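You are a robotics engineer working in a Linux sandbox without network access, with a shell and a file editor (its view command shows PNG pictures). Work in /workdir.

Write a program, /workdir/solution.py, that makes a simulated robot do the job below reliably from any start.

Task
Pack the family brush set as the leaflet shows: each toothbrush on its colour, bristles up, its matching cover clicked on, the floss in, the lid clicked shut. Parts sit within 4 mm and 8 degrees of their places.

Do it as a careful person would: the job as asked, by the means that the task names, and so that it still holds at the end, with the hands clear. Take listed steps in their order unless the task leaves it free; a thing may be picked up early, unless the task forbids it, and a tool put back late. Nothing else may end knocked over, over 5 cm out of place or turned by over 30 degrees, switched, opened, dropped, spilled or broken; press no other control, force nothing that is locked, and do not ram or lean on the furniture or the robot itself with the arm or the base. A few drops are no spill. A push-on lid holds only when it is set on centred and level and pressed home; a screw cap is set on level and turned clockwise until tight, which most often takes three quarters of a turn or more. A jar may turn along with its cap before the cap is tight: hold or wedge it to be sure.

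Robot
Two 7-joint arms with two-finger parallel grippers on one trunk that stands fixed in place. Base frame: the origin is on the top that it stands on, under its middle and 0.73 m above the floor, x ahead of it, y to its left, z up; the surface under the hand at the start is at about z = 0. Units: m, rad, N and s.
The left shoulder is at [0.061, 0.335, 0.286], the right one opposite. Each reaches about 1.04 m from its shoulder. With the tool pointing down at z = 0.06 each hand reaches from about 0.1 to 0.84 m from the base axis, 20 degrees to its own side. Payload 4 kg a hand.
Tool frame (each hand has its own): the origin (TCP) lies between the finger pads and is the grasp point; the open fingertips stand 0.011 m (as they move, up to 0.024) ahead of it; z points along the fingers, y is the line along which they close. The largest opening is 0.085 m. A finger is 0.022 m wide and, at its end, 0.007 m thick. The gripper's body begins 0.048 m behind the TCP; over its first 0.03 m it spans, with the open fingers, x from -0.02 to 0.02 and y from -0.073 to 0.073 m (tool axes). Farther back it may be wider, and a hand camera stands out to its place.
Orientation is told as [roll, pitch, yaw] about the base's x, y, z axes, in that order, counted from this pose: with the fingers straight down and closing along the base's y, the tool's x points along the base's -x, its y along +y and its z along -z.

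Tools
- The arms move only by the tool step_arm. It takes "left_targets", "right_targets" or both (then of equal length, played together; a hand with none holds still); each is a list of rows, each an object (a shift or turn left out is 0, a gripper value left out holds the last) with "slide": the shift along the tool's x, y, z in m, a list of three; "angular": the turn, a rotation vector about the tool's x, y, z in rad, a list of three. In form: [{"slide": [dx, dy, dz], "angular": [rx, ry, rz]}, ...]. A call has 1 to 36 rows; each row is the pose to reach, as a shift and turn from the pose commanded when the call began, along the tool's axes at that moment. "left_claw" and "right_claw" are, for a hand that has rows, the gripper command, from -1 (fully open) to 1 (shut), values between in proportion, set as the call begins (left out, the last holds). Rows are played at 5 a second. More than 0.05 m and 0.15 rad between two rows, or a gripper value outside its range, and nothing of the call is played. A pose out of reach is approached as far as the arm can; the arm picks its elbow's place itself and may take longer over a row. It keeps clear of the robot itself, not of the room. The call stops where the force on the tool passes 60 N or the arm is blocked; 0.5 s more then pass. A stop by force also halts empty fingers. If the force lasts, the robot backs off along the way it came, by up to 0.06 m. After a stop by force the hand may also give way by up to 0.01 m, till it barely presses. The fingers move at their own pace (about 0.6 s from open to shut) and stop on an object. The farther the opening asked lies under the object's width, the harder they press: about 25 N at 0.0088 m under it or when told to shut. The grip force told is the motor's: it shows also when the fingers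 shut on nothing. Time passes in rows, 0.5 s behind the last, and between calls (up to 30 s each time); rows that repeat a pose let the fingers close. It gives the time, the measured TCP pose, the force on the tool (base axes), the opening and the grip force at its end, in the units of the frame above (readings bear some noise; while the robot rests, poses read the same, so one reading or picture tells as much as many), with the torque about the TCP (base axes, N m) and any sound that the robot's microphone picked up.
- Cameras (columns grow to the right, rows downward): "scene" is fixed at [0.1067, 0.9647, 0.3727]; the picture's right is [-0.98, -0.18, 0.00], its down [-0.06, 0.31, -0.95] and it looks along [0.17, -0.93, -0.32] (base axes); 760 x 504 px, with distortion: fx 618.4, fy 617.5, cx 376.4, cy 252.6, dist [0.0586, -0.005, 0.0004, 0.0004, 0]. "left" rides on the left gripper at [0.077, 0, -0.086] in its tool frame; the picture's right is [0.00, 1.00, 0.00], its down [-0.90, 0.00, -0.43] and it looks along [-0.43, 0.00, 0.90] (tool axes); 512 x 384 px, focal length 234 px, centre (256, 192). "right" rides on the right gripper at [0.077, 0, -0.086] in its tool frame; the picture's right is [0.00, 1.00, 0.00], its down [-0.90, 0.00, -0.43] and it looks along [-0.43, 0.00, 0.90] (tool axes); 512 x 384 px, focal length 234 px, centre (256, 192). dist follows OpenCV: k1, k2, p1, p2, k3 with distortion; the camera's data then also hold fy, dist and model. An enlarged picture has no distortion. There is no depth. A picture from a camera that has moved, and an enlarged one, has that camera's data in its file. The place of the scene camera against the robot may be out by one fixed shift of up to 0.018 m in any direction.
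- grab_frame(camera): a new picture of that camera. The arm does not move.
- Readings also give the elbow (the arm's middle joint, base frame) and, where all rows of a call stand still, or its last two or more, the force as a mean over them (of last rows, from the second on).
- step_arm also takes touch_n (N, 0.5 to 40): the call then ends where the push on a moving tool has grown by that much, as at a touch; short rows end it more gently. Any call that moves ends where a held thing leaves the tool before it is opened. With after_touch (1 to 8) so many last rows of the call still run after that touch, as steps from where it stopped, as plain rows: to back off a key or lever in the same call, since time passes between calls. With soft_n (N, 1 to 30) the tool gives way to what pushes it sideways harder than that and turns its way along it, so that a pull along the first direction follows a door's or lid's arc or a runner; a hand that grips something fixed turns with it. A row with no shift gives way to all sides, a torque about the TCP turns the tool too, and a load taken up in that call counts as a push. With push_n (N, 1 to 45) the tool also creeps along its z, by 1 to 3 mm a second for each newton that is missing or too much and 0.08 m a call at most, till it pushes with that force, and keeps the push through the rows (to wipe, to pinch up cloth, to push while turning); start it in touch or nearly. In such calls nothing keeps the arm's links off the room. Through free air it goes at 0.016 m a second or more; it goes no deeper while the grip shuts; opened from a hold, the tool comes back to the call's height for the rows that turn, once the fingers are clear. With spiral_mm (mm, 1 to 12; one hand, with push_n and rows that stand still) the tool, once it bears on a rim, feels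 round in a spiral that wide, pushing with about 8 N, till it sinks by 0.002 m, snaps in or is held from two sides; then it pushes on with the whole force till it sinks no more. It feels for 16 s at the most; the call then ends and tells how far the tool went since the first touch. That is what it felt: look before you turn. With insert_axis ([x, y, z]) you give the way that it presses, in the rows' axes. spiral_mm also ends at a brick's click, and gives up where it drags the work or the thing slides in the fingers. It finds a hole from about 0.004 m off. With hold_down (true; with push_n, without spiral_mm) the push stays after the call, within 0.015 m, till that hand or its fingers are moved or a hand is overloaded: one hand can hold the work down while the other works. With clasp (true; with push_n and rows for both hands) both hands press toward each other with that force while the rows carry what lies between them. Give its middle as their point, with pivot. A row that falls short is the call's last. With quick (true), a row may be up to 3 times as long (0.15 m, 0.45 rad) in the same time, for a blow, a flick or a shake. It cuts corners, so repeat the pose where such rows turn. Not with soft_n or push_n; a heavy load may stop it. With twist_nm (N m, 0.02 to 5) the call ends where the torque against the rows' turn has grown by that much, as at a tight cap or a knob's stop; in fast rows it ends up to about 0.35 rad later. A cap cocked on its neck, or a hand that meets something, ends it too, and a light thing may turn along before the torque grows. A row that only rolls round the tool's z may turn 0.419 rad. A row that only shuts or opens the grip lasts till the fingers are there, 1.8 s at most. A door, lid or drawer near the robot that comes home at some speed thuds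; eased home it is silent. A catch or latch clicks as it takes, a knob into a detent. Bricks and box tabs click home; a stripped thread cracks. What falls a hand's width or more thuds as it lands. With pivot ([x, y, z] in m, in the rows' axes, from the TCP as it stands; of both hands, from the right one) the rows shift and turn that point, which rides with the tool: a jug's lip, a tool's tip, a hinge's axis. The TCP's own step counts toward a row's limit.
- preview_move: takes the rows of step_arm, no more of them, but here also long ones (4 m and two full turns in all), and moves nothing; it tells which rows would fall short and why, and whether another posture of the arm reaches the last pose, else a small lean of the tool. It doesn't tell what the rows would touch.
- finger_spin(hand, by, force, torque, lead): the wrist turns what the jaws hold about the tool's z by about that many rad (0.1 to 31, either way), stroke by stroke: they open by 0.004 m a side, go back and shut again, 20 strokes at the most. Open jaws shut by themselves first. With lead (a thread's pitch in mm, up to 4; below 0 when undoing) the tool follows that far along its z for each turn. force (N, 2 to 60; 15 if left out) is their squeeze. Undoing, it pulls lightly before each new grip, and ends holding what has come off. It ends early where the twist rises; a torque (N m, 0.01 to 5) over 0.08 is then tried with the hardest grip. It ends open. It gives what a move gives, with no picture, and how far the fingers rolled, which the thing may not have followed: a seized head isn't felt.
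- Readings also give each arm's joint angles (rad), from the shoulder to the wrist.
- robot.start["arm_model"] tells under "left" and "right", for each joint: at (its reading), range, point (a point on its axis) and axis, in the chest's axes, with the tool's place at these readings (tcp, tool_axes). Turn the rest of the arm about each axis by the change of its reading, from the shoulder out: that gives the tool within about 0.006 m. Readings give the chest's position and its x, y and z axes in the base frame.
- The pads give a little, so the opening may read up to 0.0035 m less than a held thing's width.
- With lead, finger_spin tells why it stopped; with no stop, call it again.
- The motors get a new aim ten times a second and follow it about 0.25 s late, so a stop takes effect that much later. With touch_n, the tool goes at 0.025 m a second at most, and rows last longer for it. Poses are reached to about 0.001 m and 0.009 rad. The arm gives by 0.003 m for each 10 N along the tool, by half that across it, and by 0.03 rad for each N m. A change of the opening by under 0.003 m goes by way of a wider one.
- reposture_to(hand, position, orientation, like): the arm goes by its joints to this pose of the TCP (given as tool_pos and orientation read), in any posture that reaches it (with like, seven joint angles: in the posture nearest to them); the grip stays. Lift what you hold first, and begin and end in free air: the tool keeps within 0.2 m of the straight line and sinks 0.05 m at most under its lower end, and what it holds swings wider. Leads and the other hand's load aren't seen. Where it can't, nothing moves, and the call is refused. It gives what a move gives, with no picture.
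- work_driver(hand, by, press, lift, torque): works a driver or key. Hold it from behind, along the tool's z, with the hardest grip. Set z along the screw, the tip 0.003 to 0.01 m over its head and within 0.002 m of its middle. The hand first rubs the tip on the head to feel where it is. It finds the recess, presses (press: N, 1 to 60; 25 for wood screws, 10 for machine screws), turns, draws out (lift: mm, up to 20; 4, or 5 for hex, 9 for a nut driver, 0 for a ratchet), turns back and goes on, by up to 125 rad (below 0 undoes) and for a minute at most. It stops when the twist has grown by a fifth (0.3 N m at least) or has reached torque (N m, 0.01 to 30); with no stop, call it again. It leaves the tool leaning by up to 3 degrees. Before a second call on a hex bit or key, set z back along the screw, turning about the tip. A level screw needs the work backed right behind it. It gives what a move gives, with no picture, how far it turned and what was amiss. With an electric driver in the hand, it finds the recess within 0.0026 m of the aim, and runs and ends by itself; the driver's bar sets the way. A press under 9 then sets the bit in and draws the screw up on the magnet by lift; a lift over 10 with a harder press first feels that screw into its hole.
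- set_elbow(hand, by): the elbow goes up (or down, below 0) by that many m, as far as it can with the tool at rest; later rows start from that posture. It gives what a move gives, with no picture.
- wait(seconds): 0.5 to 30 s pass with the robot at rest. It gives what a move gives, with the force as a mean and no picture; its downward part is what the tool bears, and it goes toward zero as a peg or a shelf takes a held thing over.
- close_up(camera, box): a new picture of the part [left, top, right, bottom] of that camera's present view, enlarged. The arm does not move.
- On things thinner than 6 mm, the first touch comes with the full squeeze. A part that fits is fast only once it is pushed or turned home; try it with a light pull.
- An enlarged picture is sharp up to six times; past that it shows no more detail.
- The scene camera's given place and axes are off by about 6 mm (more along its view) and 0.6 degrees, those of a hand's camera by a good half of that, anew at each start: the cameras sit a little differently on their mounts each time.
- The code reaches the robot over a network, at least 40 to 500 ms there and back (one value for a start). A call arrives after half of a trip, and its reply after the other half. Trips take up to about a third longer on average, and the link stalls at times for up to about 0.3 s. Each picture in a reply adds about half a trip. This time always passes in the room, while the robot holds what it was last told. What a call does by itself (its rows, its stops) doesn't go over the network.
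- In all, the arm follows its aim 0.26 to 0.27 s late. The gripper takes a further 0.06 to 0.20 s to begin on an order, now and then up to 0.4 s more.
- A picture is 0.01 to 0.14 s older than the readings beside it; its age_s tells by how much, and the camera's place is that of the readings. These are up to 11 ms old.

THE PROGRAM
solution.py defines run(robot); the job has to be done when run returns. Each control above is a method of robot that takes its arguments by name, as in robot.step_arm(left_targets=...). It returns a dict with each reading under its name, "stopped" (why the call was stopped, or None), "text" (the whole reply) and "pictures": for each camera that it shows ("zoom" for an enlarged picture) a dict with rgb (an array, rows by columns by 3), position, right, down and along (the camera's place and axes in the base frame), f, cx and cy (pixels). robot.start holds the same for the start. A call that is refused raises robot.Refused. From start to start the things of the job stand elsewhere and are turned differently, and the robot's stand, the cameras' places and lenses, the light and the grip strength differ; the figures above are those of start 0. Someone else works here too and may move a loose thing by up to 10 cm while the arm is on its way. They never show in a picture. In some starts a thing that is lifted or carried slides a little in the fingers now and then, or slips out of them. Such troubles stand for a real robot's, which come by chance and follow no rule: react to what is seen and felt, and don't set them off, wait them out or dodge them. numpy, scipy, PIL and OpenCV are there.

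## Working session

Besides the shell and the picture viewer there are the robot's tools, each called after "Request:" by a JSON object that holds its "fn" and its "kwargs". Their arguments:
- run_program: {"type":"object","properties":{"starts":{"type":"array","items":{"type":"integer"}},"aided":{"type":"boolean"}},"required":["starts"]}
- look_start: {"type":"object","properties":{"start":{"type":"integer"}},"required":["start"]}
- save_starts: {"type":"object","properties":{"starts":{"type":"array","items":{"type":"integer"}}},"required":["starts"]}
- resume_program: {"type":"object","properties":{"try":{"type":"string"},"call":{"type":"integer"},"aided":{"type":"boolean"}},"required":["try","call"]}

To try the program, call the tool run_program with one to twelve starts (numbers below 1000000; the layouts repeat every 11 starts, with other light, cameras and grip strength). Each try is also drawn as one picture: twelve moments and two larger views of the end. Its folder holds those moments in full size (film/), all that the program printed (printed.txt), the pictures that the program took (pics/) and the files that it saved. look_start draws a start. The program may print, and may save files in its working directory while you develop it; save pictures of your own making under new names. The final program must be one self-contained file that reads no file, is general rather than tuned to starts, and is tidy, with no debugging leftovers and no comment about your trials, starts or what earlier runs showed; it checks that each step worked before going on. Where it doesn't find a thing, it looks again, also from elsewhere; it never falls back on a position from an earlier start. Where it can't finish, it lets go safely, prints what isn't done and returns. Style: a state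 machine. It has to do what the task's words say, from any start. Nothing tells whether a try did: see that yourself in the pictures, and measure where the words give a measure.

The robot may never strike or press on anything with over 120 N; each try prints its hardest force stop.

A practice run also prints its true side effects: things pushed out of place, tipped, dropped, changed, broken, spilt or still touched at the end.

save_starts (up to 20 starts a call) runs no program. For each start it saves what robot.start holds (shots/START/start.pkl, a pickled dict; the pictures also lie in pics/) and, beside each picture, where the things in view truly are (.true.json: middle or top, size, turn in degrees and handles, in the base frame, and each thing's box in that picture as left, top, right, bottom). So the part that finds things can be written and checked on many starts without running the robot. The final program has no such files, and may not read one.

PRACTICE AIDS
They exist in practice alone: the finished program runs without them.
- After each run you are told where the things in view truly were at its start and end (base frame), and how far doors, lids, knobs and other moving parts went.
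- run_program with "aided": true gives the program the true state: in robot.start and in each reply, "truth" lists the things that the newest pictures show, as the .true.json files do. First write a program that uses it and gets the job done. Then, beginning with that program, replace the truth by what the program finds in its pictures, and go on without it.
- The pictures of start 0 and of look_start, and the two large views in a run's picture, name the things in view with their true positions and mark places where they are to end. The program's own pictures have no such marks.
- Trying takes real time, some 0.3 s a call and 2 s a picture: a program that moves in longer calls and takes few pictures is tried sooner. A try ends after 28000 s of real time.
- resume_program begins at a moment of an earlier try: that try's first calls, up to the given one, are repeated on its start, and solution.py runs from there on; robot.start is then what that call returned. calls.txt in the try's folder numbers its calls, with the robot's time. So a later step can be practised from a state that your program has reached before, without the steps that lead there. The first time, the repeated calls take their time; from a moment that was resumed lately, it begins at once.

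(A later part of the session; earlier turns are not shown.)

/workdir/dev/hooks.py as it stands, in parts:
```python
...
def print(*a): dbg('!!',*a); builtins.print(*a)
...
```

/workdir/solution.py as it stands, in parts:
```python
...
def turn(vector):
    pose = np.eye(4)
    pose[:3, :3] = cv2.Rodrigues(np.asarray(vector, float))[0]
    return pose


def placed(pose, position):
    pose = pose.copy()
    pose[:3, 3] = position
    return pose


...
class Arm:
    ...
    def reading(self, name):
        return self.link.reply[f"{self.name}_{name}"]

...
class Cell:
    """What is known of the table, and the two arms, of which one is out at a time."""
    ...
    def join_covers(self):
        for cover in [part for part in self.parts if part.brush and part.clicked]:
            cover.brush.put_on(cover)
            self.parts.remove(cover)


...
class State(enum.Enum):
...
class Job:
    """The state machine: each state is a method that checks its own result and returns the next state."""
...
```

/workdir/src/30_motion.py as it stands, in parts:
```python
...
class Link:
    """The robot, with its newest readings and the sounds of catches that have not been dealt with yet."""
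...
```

View /workdir/runs/042_start5008/film.png

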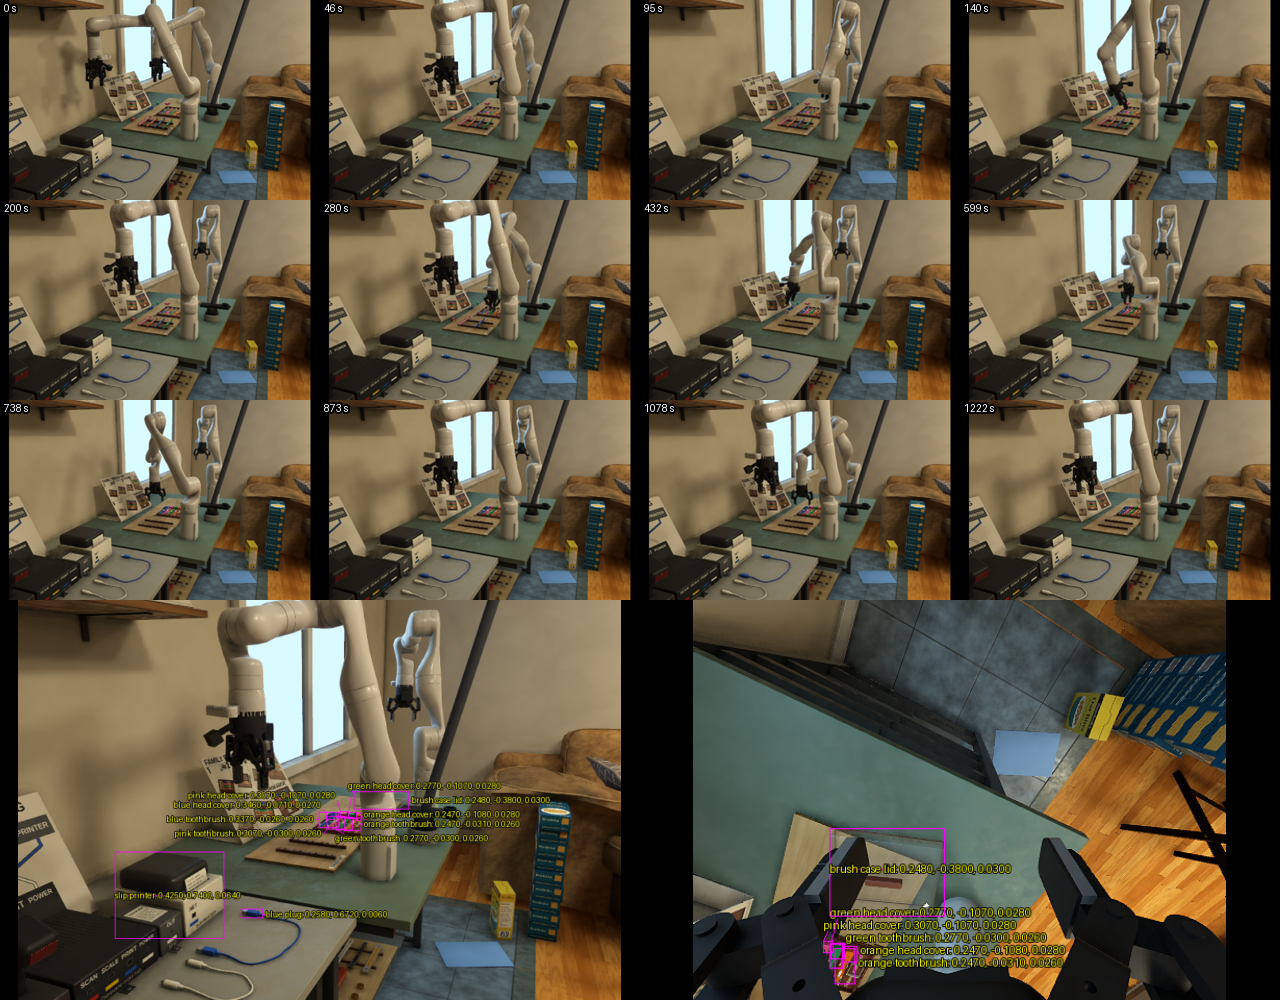

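View /workdir/runs/042_start5010/film.png

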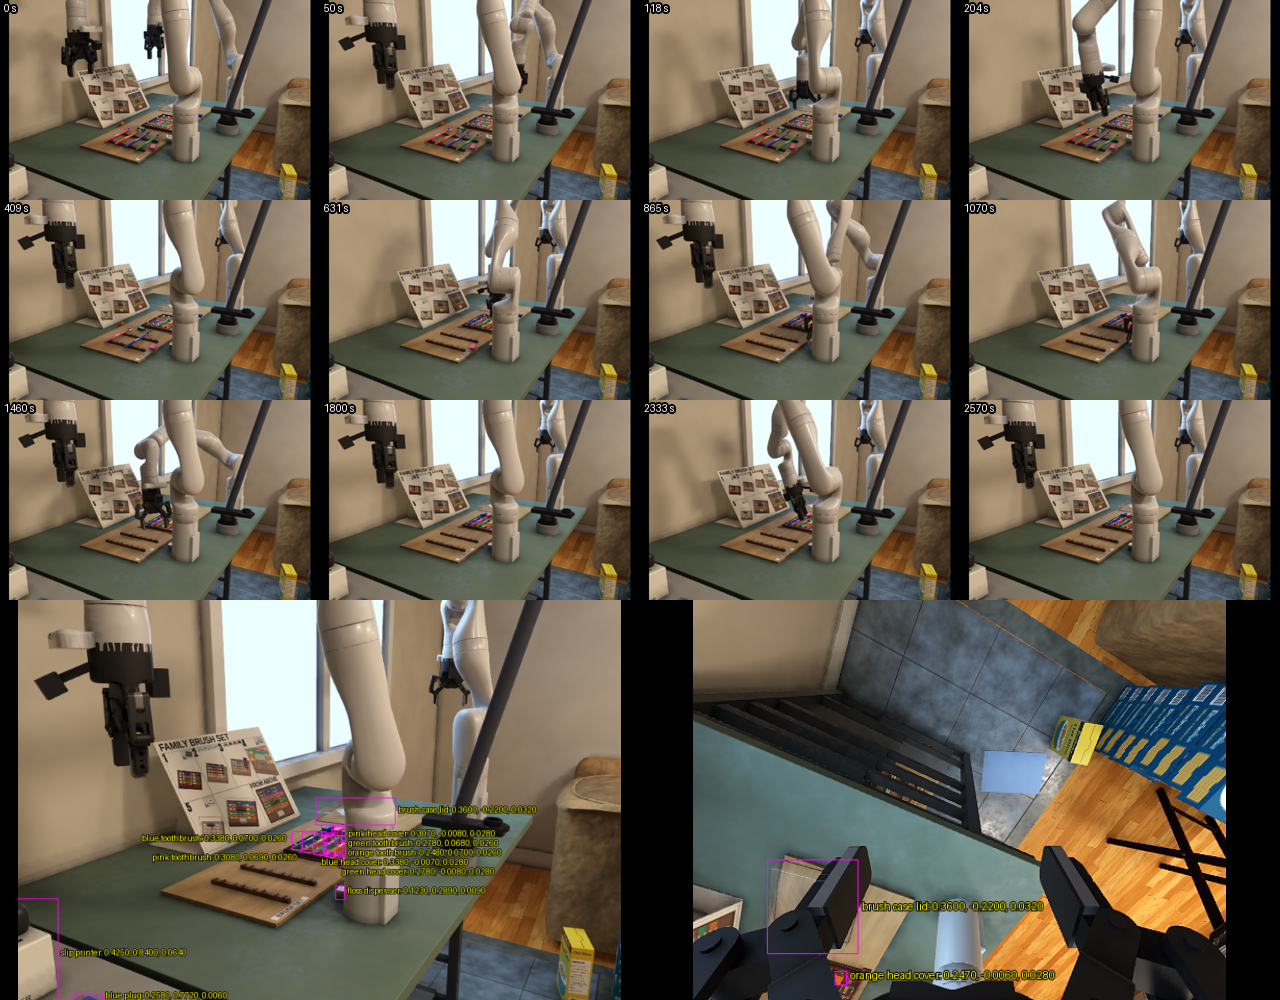

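```bash
cd /workdir && cat dev/mont.py dev/lib.py dev/show.sh dev/only.py dev/inject_drop.py dev/inject_trap.py; ls runs/042_start5008/pics/*.png | sed 's/.*\///' | sort -n | tr '\n' ' '; echo; ls runs/042_start5010/pics/*.png | sed 's/.*\///' | sort -n | tr '\n' ' '
```

```text
import sys
from PIL import Image
out=sys.argv[1]; n=int(sys.argv[2]); fs=sys.argv[3:]
ims=[Image.open(f).convert('RGB') for f in fs]
w=max(i.width for i in ims); h=max(i.height for i in ims)
W=Image.new('RGB',(w*n,h*((len(ims)+n-1)//n)))
for k,i in enumerate(ims): W.paste(i,(w*(k%n),h*(k//n)))
W.save(out)
import glob,json,pickle,time,sys
from PIL import Image
for _f in sorted(glob.glob('/workdir/src/[1-4]*.py')): exec(compile(open(_f).read(),_f,'exec'))
np.set_printoptions(linewidth=200,suppress=True,precision=2)
class FakeArm:
    def __init__(s,mount=None,opening=.085,name='x',gains=np.ones(3)): s.gains=gains; s.mount=np.eye(4) if mount is None else mount; s.opening=opening; s.name=name
def load(f):
    z=json.load(open(f.replace('.png','.json'))); z={k:(np.array(v) if isinstance(v,list) else v) for k,v in z.items()}
    z['rgb']=np.array(Image.open(f).convert('RGB')); return z
def mnt(m): return nudged(np.eye(4),np.array(m)*1e-3)
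def pp(P): return f"{P[:3,3]*1e3} yaw {np.degrees(heading(P)):.1f} tilt {np.degrees(tilt(P)):.1f}"
def overlay(p,shape,pose,k=1,reach=1.5):
    im=cv2.resize(np.clip(p.rgb,0,255).astype(np.uint8),None,fx=k,fy=k,interpolation=cv2.INTER_CUBIC)
    m=cv2.resize((p.tops>=1).astype(np.uint8),None,fx=k,fy=k,interpolation=0)
    cv2.drawContours(im,cv2.findContours(m,cv2.RETR_LIST,1)[0],-1,(255,255,0),1)
    if shape is None: return im
    e=Edges(p,shape,pose,reach*MM); pts,n,t=p.outline(shape,pose,max(1.2*MM/e.pixel,3))
    f=lambda q: tuple(np.round((q+.5)*k-.5).astype(int).tolist())
    for q in p.project(apply(pose,pts)): cv2.circle(im,f(q),1,(255,0,0),-1)
    for q,r in zip(p.project(apply(pose,e.points)),e.misses(pose)): cv2.circle(im,f(q),1,(0,255,255) if abs(r)<.7*MM else (255,255,0),-1)
    return im
def montage(ims,n,out='/tmp/m.png'):
    h=max(i.shape[0] for i in ims); w=max(i.shape[1] for i in ims)
    W=np.zeros((h*((len(ims)+n-1)//n),w*n,3),np.uint8)
    for k,i in enumerate(ims): W[h*(k//n):h*(k//n)+i.shape[0],w*(k%n):w*(k%n)+i.shape[1]]=i
    Image.fromarray(W).save(out)
class Run:
    def __init__(s,n,st=''):
        s.dir=glob.glob(f'/workdir/runs/{n:03d}_start{st if st!="" else "*"}')[0]; s.d=pickle.load(open(s.dir+'/log.pkl','rb'))
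        s.files=[f for f in sorted(glob.glob(s.dir+'/pics/*.png'),key=lambda f:int(f.split('/')[-1].split('_')[0])) if '/000_' not in f]
        s.log=s.d['log']
    def pic(s,k,scenery=True):
        m=s.d['pics'][k]; mount=m['mount'] if not np.allclose(m['mount'],np.eye(4)) else s.d['mounts'][m['arm']]
        p=Picture(load(s.files[k]),FakeArm(mount,m['opening'],m['arm'],s.d['gains'][m['arm']]),[Piece(a,'ink' if b=='dark' else b) for a,b in m['scenery']] if scenery else ()); p.no=k; p.truth=m['truth']; return p
PARTS={p.name:p for p in packing_list(COLOURS)}
PAINT=dict(orange=(255,128,0),green=(0,255,0),pink=(255,0,200),blue=(0,80,255),white=(255,255,255),maroon=(130,0,0),dark=(0,60,60),ink=(0,255,255))
def labels(p,tints=('maroon','white','orange','green','pink','blue')):
    im=(p.rgb.mean(2,keepdims=True)*np.ones(3)*.35).astype(np.uint8)
    for t in tints: im[p.likeness(t)>.5]=PAINT[t]
    return im
def part_of(name):
    P={p.name:p for p in packing_list(COLOURS)}
    if name.startswith('covered'):
        c=name.split()[1]; P[c+' brush'].put_on(P[c+' cover']); return P[c+' brush']
    return P[name]
def true_of(pics,name):
    name=name.replace('covered ',''); key={'floss':'floss dispenser','lid':'brush case lid'}.get(name,name.replace('brush','toothbrush').replace('cover','head cover'))
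    for p in pics:
        for t in p.truth or []:
            if t['name']==key: return t
#!/bin/bash
# show.sh run start [from-regex] [lines]
sed -n "/${3:-^PICK}/,\$p" /workdir/runs/$(printf %03d $1)_start$2/debug.txt | grep -v "  step" | cut -c1-${W:-190} | head -${4:-200}

# ---- practise only some parts; the rest are mere obstacles
_cb=Job.calibrate
def calibrate_only(self):
    st=_cb(self); cell=self.cell
    for p in [p for p in cell.parts if not any(o in p.name for o in ONLY)]:
        t=TRUTH.get({'floss':'floss dispenser','lid':'brush case lid'}.get(p.name,p.name.replace('brush','toothbrush').replace('cover','head cover')))
        if t:
            pose=shift(*t['centre'])@turn(np.radians(t['yaw'])*Z)@shift(z=.0146*(p.name=='lid'))
            if p.name=='lid': p.pose=pose; p.packed=True; p.skip=True; continue
            FIXTURES.extend(apply(inverse(cell.arm.case)@pose,s) for s in p.kind.solids)
        cell.parts.remove(p)
    return st
Job.calibrate=calibrate_only
_vf=Job.verify
def verify_only(self):
    lid=self.cell.lid; skip=getattr(lid,'skip',False)
    if skip: lid.packed=False
    try: return _vf(self)
    finally:
        if skip: lid.packed=True
Job.verify=verify_only

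# ---- practice drops of our own making
RNG=np.random.default_rng(); DROPPED=[]; _fo=Arm.follow; CARRY=[False]; TIMES=1; LATE=0
_ca=Job.carry
def carry(self,pose):
    CARRY[0]=DROPPED.count(self.part.name)<TIMES and any(o in self.part.name for o in DROP) and RNG.random()<CHANCE
    try: _ca(self,pose)
    finally: CARRY[0]=False
Job.carry=carry
def follow(self,rows,opening=None):
    if CARRY[0] and len(rows)>3:
        CARRY[0]=False; DROPPED.append(JOB[0].part.name); k=RNG.integers(1,len(rows))
        over=[i for i,r in enumerate(rows) if i and (np.abs(apply(inverse(self.case)@r@JOB[0].held,np.zeros(3))[:2])<(.1,.115)).all()]
        if over and RNG.random()<LATE: k=RNG.choice(over)
        _fo(self,rows[:k]); dbg('   INJECTED DROP at row',k,'of',len(rows),pp(self.pose@JOB[0].held)); self.play(self.way(rows[k:k+3],.025),min(self.opening+.02,.085))
        self.set_fingers(0.0)
        raise Setback('the held thing left the tool (injected)')
    return _fo(self,rows,opening)
Arm.follow=follow

# ---- pretend that a cover lying next to a brush in the case cannot be gripped
_gr=Planner.grasps
def grasps(self,pose,grips):
    if self.part.brush and pose is self.part.pose or self.part.brush and gap(pose,self.part.pose)[0]<1e-6:
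        near=[o for o in self.cell.parts if o.packed and np.linalg.norm((apply(o.pose,o.kind.points)-pose[:3,3])[:,:2],axis=1).min()<.012]
        if near and not TRAPS.get(self.part.name): return []
    return _gr(self,pose,grips)
TRAPS={}
Planner.grasps=grasps
000_left.png 000_right.png 000_scene.png 010_left.png 013_left.png 021_right.png 024_right.png 029_zoom.png 032_zoom.png 037_zoom.png 041_zoom.png 046_zoom.png 051_zoom.png 059_zoom.png 069_zoom.png 072_zoom.png 077_zoom.png 082_zoom.png 085_zoom.png 090_zoom.png 099_zoom.png 105_zoom.png 108_zoom.png 111_zoom.png 116_zoom.png 119_zoom.png 122_zoom.png 127_zoom.png 130_zoom.png 133_zoom.png 138_zoom.png 141_zoom.png 144_zoom.png 149_zoom.png 152_zoom.png 155_zoom.png 160_zoom.png 164_zoom.png 168_zoom.png 172_zoom.png 175_zoom.png 178_zoom.png 183_zoom.png 186_zoom.png 189_zoom.png 196_zoom.png 199_zoom.png 203_zoom.png 207_zoom.png 212_zoom.png 215_zoom.png 220_zoom.png 230_zoom.png 244_zoom.png 247_zoom.png 250_zoom.png 256_zoom.png 265_zoom.png 282_zoom.png 285_zoom.png 288_zoom.png 301_zoom.png 309_zoom.png 324_zoom.png 328_zoom.png 331_zoom.png 340_zoom.png 349_zoom.png 363_zoom.png 367_zoom.png 370_zoom.png 379_zoom.png 394_zoom.png 397_zoom.png 400_zoom.png 404_zoom.png 408_zoom.png 411_zoom.png 416_zoom.png 434_zoom.png 437_zoom.png 440_zoom.png 446_zoom.png 456_zoom.png 457_zoom.png 474_zoom.png 477_zoom.png 480_zoom.png 485_zoom.png 504_zoom.png 507_zoom.png 510_zoom.png 515_zoom.png 524_zoom.png 525_zoom.png 544_zoom.png 547_zoom.png 550_zoom.png 555_zoom.png 564_zoom.png 565_zoom.png 584_zoom.png 587_zoom.png 590_zoom.png 596_zoom.png 611_zoom.png 614_zoom.png 617_zoom.png 622_zoom.png 636_zoom.png 639_zoom.png 642_zoom.png 646_zoom.png 649_zoom.png 652_zoom.png 657_zoom.png 668_zoom.png 671_zoom.png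 674_zoom.png 679_zoom.png 689_zoom.png 693_zoom.png 696_zoom.png 703_zoom.png 714_zoom.png 717_zoom.png 720_zoom.png 727_zoom.png 738_zoom.png 741_zoom.png 744_zoom.png 749_zoom.png 760_zoom.png 763_zoom.png 766_zoom.png 772_zoom.png 783_zoom.png 786_zoom.png 789_zoom.png 797_zoom.png 808_zoom.png 811_zoom.png 814_zoom.png 819_zoom.png 832_zoom.png 835_zoom.png 838_zoom.png 843_zoom.png 853_zoom.png 857_zoom.png 860_zoom.png 865_zoom.png 876_zoom.png 879_zoom.png 882_zoom.png 890_zoom.png 901_zoom.png 904_zoom.png 907_zoom.png 914_zoom.png 925_zoom.png 928_zoom.png 931_zoom.png 936_zoom.png 947_zoom.png 950_zoom.png 953_zoom.png 959_zoom.png 969_zoom.png 972_zoom.png 975_zoom.png 982_zoom.png 992_zoom.png 995_zoom.png 998_zoom.png 1004_zoom.png 1016_zoom.png 1019_zoom.png 1022_zoom.png 1027_zoom.png 1037_zoom.png 1040_zoom.png 1043_zoom.png 1049_zoom.png 
000_left.png 000_right.png 000_scene.png 009_left.png 013_left.png 025_right.png 028_right.png 034_zoom.png 038_zoom.png 043_zoom.png 050_zoom.png 055_zoom.png 059_zoom.png 068_zoom.png 079_zoom.png 083_zoom.png 087_zoom.png 092_zoom.png 097_zoom.png 102_zoom.png 109_zoom.png 115_zoom.png 118_zoom.png 121_zoom.png 126_zoom.png 129_zoom.png 132_zoom.png 137_zoom.png 140_zoom.png 143_zoom.png 148_zoom.png 151_zoom.png 154_zoom.png 159_zoom.png 162_zoom.png 165_zoom.png 170_zoom.png 173_zoom.png 176_zoom.png 188_zoom.png 191_zoom.png 194_zoom.png 199_zoom.png 203_zoom.png 206_zoom.png 215_zoom.png 218_zoom.png 221_zoom.png 227_zoom.png 230_zoom.png 234_zoom.png 238_zoom.png 241_zoom.png 244_zoom.png 250_zoom.png 259_zoom.png 274_zoom.png 277_zoom.png 281_zoom.png 286_zoom.png 295_zoom.png 309_zoom.png 313_zoom.png 316_zoom.png 328_zoom.png 336_zoom.png 351_zoom.png 355_zoom.png 358_zoom.png 367_zoom.png 375_zoom.png 390_zoom.png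 393_zoom.png 396_zoom.png 406_zoom.png 421_zoom.png 424_zoom.png 427_zoom.png 432_zoom.png 442_zoom.png 443_zoom.png 461_zoom.png 464_zoom.png 467_zoom.png 472_zoom.png 481_zoom.png 482_zoom.png 499_zoom.png 502_zoom.png 505_zoom.png 520_zoom.png 536_zoom.png 539_zoom.png 542_zoom.png 547_zoom.png 557_zoom.png 558_zoom.png 575_zoom.png 578_zoom.png 581_zoom.png 593_zoom.png 602_zoom.png 603_zoom.png 622_zoom.png 625_zoom.png 628_zoom.png 641_zoom.png 752_zoom.png 757_zoom.png 760_zoom.png 792_zoom.png 859_zoom.png 863_zoom.png 867_zoom.png 881_zoom.png 997_zoom.png 1002_zoom.png 1006_zoom.png 1018_zoom.png 1131_zoom.png 1134_zoom.png 1137_zoom.png 1152_zoom.png 1269_zoom.png 1273_zoom.png 1276_zoom.png 1294_zoom.png 1407_zoom.png 1410_zoom.png 1414_zoom.png 1439_zoom.png 1552_zoom.png 1555_zoom.png 1558_zoom.png 1574_zoom.png 1690_zoom.png 1694_zoom.png 1697_zoom.png 1735_zoom.png 1739_zoom.png 1742_zoom.png 1776_zoom.png 1779_zoom.png 1782_zoom.png 1818_zoom.png 1822_zoom.png 1825_zoom.png 1859_zoom.png 1863_zoom.png 1866_zoom.png 1889_zoom.png 2009_zoom.png 2014_zoom.png 2017_zoom.png 2039_zoom.png 2155_zoom.png 2159_zoom.png 2249_zoom.png 2253_zoom.png 2256_zoom.png 2289_zoom.png 2292_zoom.png 2295_zoom.png 2324_zoom.png 2327_zoom.png 2417_zoom.png 2420_zoom.png 2424_zoom.png 2438_zoom.png 2555_zoom.png 2560_zoom.png 2563_zoom.png 2599_zoom.png 2602_zoom.png 2606_zoom.png 2639_zoom.png 2642_zoom.png 2646_zoom.png 
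```

```bash
cd /workdir && P=runs/042_start5008/pics; python3 dev/mont.py /tmp/a.png 3 $P/636_zoom.png $P/639_zoom.png $P/642_zoom.png $P/646_zoom.png $P/649_zoom.png $P/657_zoom.png $P/1037_zoom.png $P/1040_zoom.png $P/1043_zoom.png; P=runs/042_start5010/pics; python3 dev/mont.py /tmp/b.png 3 $P/215_zoom.png $P/218_zoom.png $P/221_zoom.png $P/641_zoom.png $P/752_zoom.png $P/757_zoom.png $P/792_zoom.png $P/2639_zoom.png $P/2642_zoom.png; python3 -c "
from PIL import Image; print(Image.open('/tmp/a.png').size)"
```

```text
(1536, 1152)
```

View /tmp/a.png

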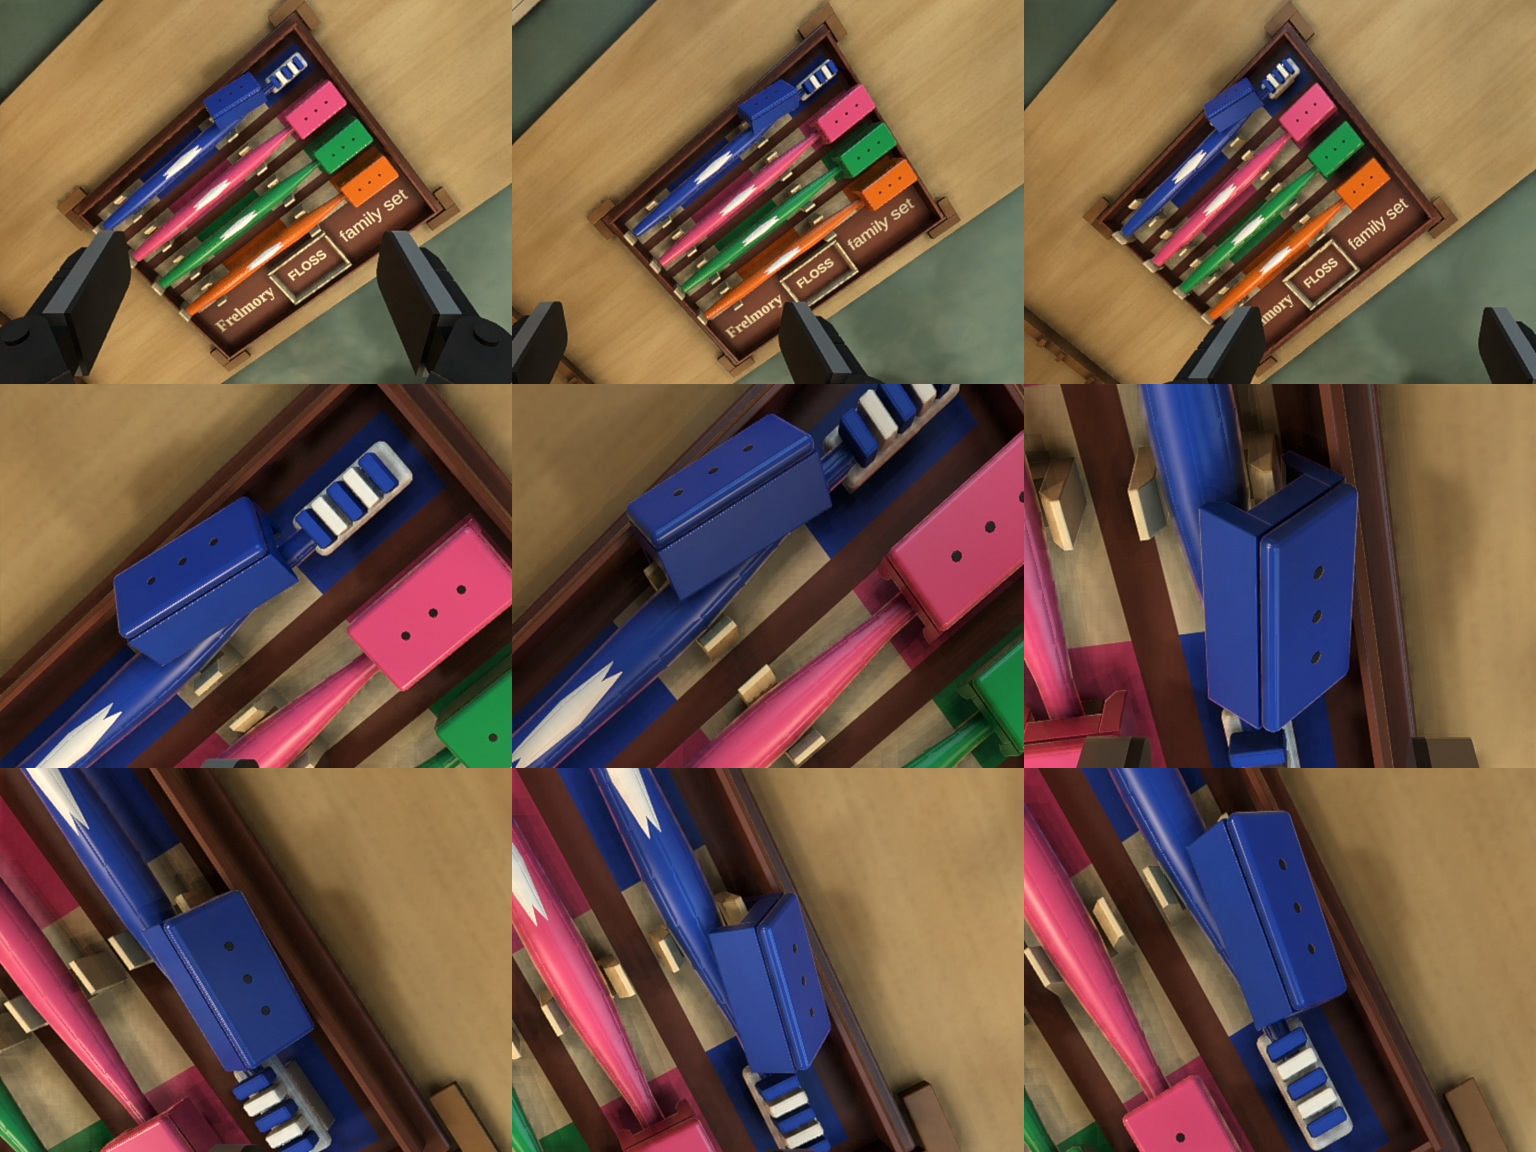

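View /tmp/b.png

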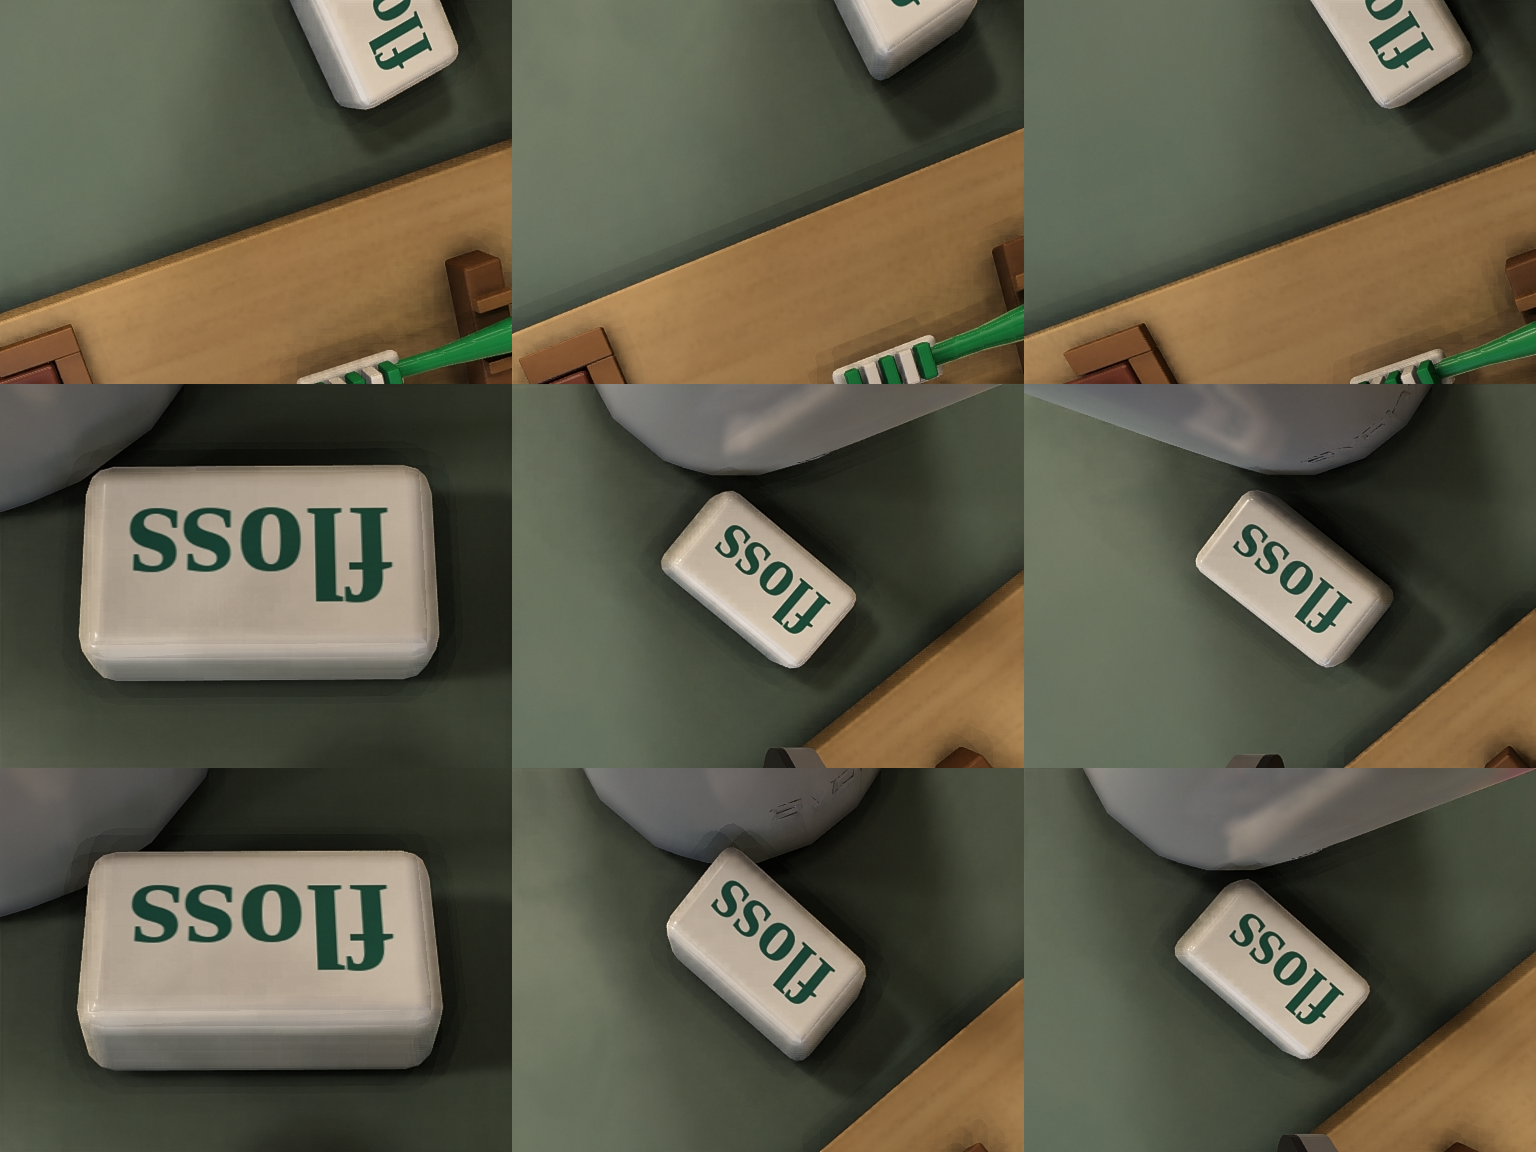

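```bash
cd /workdir && cat > dev/resume.py <<'EOF'

# ---- resumed in the middle of a job: what is in the case is taken from the truth
_cb=Job.calibrate; RESUMED=[]
def calibrate_resumed(self):
    cell=self.cell
    if not RESUMED:
        RESUMED.append(1); found=[]
        for p in cell.parts:
            t=TRUTH.get({'floss':'floss dispenser','lid':'brush case lid'}.get(p.name,p.name.replace('brush','toothbrush').replace('cover','head cover')))
            seat=cell.arm.case@p.seat
            if t and p.name!='lid' and np.linalg.norm(seat[:2,3]-t['centre'][:2])<.018 and abs(seat[2,3]-t['centre'][2])<.003 and t['tilt']<5:
                p.pose=placed(turn(np.pi/2*Z),t['centre']); p.clicked=p.kind.clicks; p.packed=True; found.append(p.name)
        dbg('resumed with',found); cell.join_covers()
    return _cb(self)
Job.calibrate=calibrate_resumed
_ch=Job.choose
def choose_resumed(self):
    if self.setbacks>=STOP_AFTER or any(p.name==UNTIL and p.packed for p in self.cell.parts): return State.DONE
    return _ch(self)
Job.choose=choose_resumed
_rt=Cell.travel
def travel_told(self,arm,goal,opening=None,load=None):
    here=arm.pose
    try: return _rt(self,arm,goal,opening,load)
    except Setback as e:
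        if 'free way' in str(e): dbg('      NOWAY from',np.round(here,4).tolist(),'to',np.round(goal,4).tolist(),'q',arm.reading('joint angles'))
        raise
Cell.travel=travel_told
EOF
./build && (echo "STOP_AFTER=4; UNTIL='covered blue brush'"; cat dev/resume.py) >> solution.py; sed -n 625,640p runs/042_start5008/calls.txt; ls runs/042_start5010/pics | sort -n | grep png | sed -n 92,102p; sed -n 625,642p runs/042_start5010/calls.txt
```

```text
625 712.7 s close_up
626 719.5 s preview_move
627 719.6 s preview_move
628 719.8 s preview_move
629 725.0 s step_arm
630 725.1 s close_up
631 726.0 s step_arm
632 726.8 s step_arm
633 728.8 s step_arm
634 730.1 s step_arm
635 732.0 s step_arm
636 733.6 s step_arm
637 733.8 s preview_move
638 733.9 s preview_move
639 735.8 s step_arm
640 735.9 s close_up
536_zoom.png
539_zoom.png
542_zoom.png
547_zoom.png
557_zoom.png
558_zoom.png
575_zoom.png
578_zoom.png
581_zoom.png
593_zoom.png
602_zoom.png
625 874.3 s preview_move
626 874.7 s preview_move
627 875.1 s preview_move
628 875.5 s preview_move
629 875.9 s preview_move
630 876.2 s preview_move
631 876.6 s preview_move
632 877.0 s preview_move
633 877.4 s preview_move
634 877.8 s preview_move
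635 878.1 s preview_move
636 878.5 s preview_move
637 878.9 s preview_move
638 879.3 s preview_move
639 879.7 s preview_move
640 880.1 s preview_move
641 880.5 s preview_move
642 880.9 s preview_move
```

Request:
{"fn": "resume_program", "kwargs": {"try": "042_start5008", "call": 636, "aided": true}}

```text
start 5008: the program crashed; ended at 734 s after 0 calls; force stops 0; side effects: none; picture: runs/043_start5008/film.png
truly, at the start (base frame, m): blue toothbrush middle [0.265, 0.229, 0.026], turned -90.0 degrees; pink toothbrush middle [0.365, 0.229, 0.026], turned -90.0 degrees; green toothbrush middle [0.215, 0.229, 0.026], turned -90.0 degrees; orange toothbrush middle [0.315, 0.229, 0.026], turned -90.0 degrees; blue head cover middle [0.455, -0.054, 0.015], turned -135.0 degrees; pink head cover middle [0.386, -0.226, 0.017], turned 69.0 degrees; green head cover middle [0.465, -0.226, 0.01], turned 110.0 degrees; orange head cover middle [0.466, 0.198, 0.01], turned 102.0 degrees; brush case lid middle [0.248, -0.38, 0.03], turned -164.0 degrees; brush set board middle [0.31, -0.03, 0.012], turned -90.0 degrees; brush case middle [0.275, -0.03, 0.019], turned -90.0 degrees; brush set leaflet middle [0.603, 0.039, 0.133], turned -94.0 degrees; slip printer middle [0.425, 0.74, 0.064], turned -90.0 degrees; blue plug middle [0.258, 0.672, 0.006], turned -90.0 degrees
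truly, at the end (base frame, m): blue toothbrush middle [0.338, -0.03, 0.026], turned -90.0 degrees; pink toothbrush middle [0.309, -0.03, 0.026], turned -90.0 degrees; green toothbrush middle [0.279, -0.029, 0.026], turned -90.0 degrees; orange toothbrush middle [0.248, -0.028, 0.026], turned -90.0 degrees; blue head cover middle [0.347, -0.072, 0.027], turned -98.0 degrees; pink head cover middle [0.309, -0.107, 0.028], turned 90.0 degrees; green head cover middle [0.279, -0.106, 0.028], turned 90.0 degrees; orange head cover middle [0.248, -0.105, 0.028], turned -90.0 degrees; brush case lid middle [0.248, -0.38, 0.03], turned -164.0 degrees; brush set board middle [0.31, -0.03, 0.012], turned -90.0 degrees; brush case middle [0.276, -0.03, 0.019], turned -90.0 degrees; brush set leaflet middle [0.603, 0.039, 0.133], turned -94.0 degrees
Traceback (most recent call last):
  File "solution.py", line 1947, in run
    job=Job(robot)
  File "solution.py", line 1515, in __init__
    self.cell = Cell(robot)
                ~~~~^^^^^^^
  File "solution.py", line 1100, in __init__
    self.arms = [Arm(self.link, "left"), Arm(self.link, "right")]
                 ~~~^^^^^^^^^^^^^^^^^^^
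  File "solution.py", line 674, in __init__
    shot = start["pictures"][name]
           ~~~~~~~~~~~~~~~~~^^^^^^
KeyError: 'left'
```

```bash
cd /workdir && cat >> dev/resume.py <<'EOF'
_li=Link.__init__
def link_resumed(self,robot):
    _li(self,robot)
    self.reply.update(robot.wait(seconds=.5))
    if 'arm_model' not in self.reply: self.reply['arm_model']=ARM_MODEL
    shots={}
    for n in('left','right'):
        r=robot.grab_frame(camera=n); shots[n]=r['pictures'][n]
        for t in r.get('truth') or []: TRUTH[t['name']]=t
    for t in robot.grab_frame(camera='scene').get('truth') or []: TRUTH[t['name']]=t
    self.reply['pictures']=shots
Link.__init__=link_resumed
EOF
cat > /tmp/map.py <<'EOF'
import sys,glob
d=sys.argv[1]
calls=[l.split() for l in open(d+'/calls.txt') if l.split()[-1] in('close_up','grab_frame')]
pics=sorted(int(f.split('/')[-1].split('_')[0]) for f in glob.glob(d+'/pics/*.png') if '/000_' not in f)
print(len(calls),len(pics))
for c,p in zip(calls,pics):
    if str(p) in sys.argv[2:]: print(p,c)
EOF
python3 /tmp/map.py runs/042_start5008 622 636 639 642 657; python3 /tmp/map.py runs/042_start5010 221 244 628 641 752; sed -n 590,606p runs/042_start5008/calls.txt; sed -n 596,626p runs/042_start5010/calls.txt
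```

```text
181 181
622 ['575', '663.1', 's', 'close_up']
636 ['588', '677.3', 's', 'close_up']
639 ['591', '679.0', 's', 'close_up']
642 ['594', '680.9', 's', 'close_up']
657 ['609', '698.9', 's', 'close_up']
175 175
221 ['188', '282.4', 's', 'close_up']
244 ['210', '305.9', 's', 'close_up']
628 ['575', '827.2', 's', 'close_up']
641 ['588', '850.3', 's', 'close_up']
752 ['698', '910.4', 's', 'close_up']
590 678.9 s step_arm
591 679.0 s close_up
592 679.2 s preview_move
593 680.8 s step_arm
594 680.9 s close_up
595 682.0 s preview_move
596 682.1 s preview_move
597 683.5 s step_arm
598 683.6 s close_up
599 683.8 s preview_move
600 685.2 s step_arm
601 685.3 s close_up
602 685.5 s preview_move
603 686.9 s step_arm
604 687.0 s close_up
605 694.4 s preview_move
606 694.5 s preview_move
596 863.0 s preview_move
597 863.4 s preview_move
598 863.8 s preview_move
599 864.1 s preview_move
600 864.5 s preview_move
601 864.9 s preview_move
602 865.3 s preview_move
603 865.7 s preview_move
604 866.1 s preview_move
605 866.5 s preview_move
606 866.9 s preview_move
607 867.2 s preview_move
608 867.7 s preview_move
609 868.1 s preview_move
610 868.5 s preview_move
611 868.9 s preview_move
612 869.3 s preview_move
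613 869.6 s preview_move
614 870.0 s preview_move
615 870.4 s preview_move
616 870.8 s preview_move
617 871.2 s preview_move
618 871.6 s preview_move
619 872.0 s preview_move
620 872.3 s preview_move
621 872.7 s preview_move
622 873.1 s preview_move
623 873.5 s preview_move
624 873.9 s preview_move
625 874.3 s preview_move
626 874.7 s preview_move
```

```bash
cd /workdir && ./build && (echo "STOP_AFTER=4; UNTIL='covered blue brush'"; cat dev/resume.py) >> solution.py
```

```text
(no output)
```

Request:
{"fn": "resume_program", "kwargs": {"try": "042_start5008", "call": 588, "aided": true}}

```text
start 5008: the program ran to its end; ended at 1256 s after 487 calls; force stops 0; side effects: none; picture: runs/044_start5008/film.png
truly, at the start (base frame, m): blue toothbrush middle [0.265, 0.229, 0.026], turned -90.0 degrees; pink toothbrush middle [0.365, 0.229, 0.026], turned -90.0 degrees; green toothbrush middle [0.215, 0.229, 0.026], turned -90.0 degrees; orange toothbrush middle [0.315, 0.229, 0.026], turned -90.0 degrees; blue head cover middle [0.455, -0.054, 0.015], turned -135.0 degrees; pink head cover middle [0.386, -0.226, 0.017], turned 69.0 degrees; green head cover middle [0.465, -0.226, 0.01], turned 110.0 degrees; orange head cover middle [0.466, 0.198, 0.01], turned 102.0 degrees; brush case lid middle [0.248, -0.38, 0.03], turned -164.0 degrees; brush set board middle [0.31, -0.03, 0.012], turned -90.0 degrees; brush case middle [0.275, -0.03, 0.019], turned -90.0 degrees; brush set leaflet middle [0.603, 0.039, 0.133], turned -94.0 degrees; slip printer middle [0.425, 0.74, 0.064], turned -90.0 degrees; blue plug middle [0.258, 0.672, 0.006], turned -90.0 degrees
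truly, at the end (base frame, m): blue toothbrush middle [0.338, -0.03, 0.026], turned -90.0 degrees; pink toothbrush middle [0.308, -0.03, 0.026], turned -89.0 degrees; green toothbrush middle [0.278, -0.029, 0.026], turned -90.0 degrees; orange toothbrush middle [0.248, -0.028, 0.026], turned -90.0 degrees; floss dispenser middle [0.145, 0.145, 0.014], turned 147.0 degrees; blue head cover middle [0.338, -0.107, 0.028], turned 90.0 degrees; pink head cover middle [0.309, -0.106, 0.028], turned 90.0 degrees; green head cover middle [0.279, -0.106, 0.028], turned 90.0 degrees; orange head cover middle [0.248, -0.105, 0.028], turned -90.0 degrees; brush case lid middle [0.248, -0.38, 0.03], turned -164.0 degrees; brush case middle [0.275, -0.03, 0.019], turned -90.0 degrees; brush set board middle [0.31, -0.03, 0.012], turned -90.0 degrees; blue plug middle [0.258, 0.672, 0.006], turned -90.0 degrees; slip printer middle [0.425, 0.74, 0.064], turned -90.0 degrees; brush set leaflet middle [0.603, 0.039, 0.133], turned -94.0 degrees
Could not find a part and measure how it lies (blue cover): it is nowhere to be seen
Could not make room for the hand (blue cover): no grip reaches it
Could not take it (blue cover): it is no longer where it was
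```

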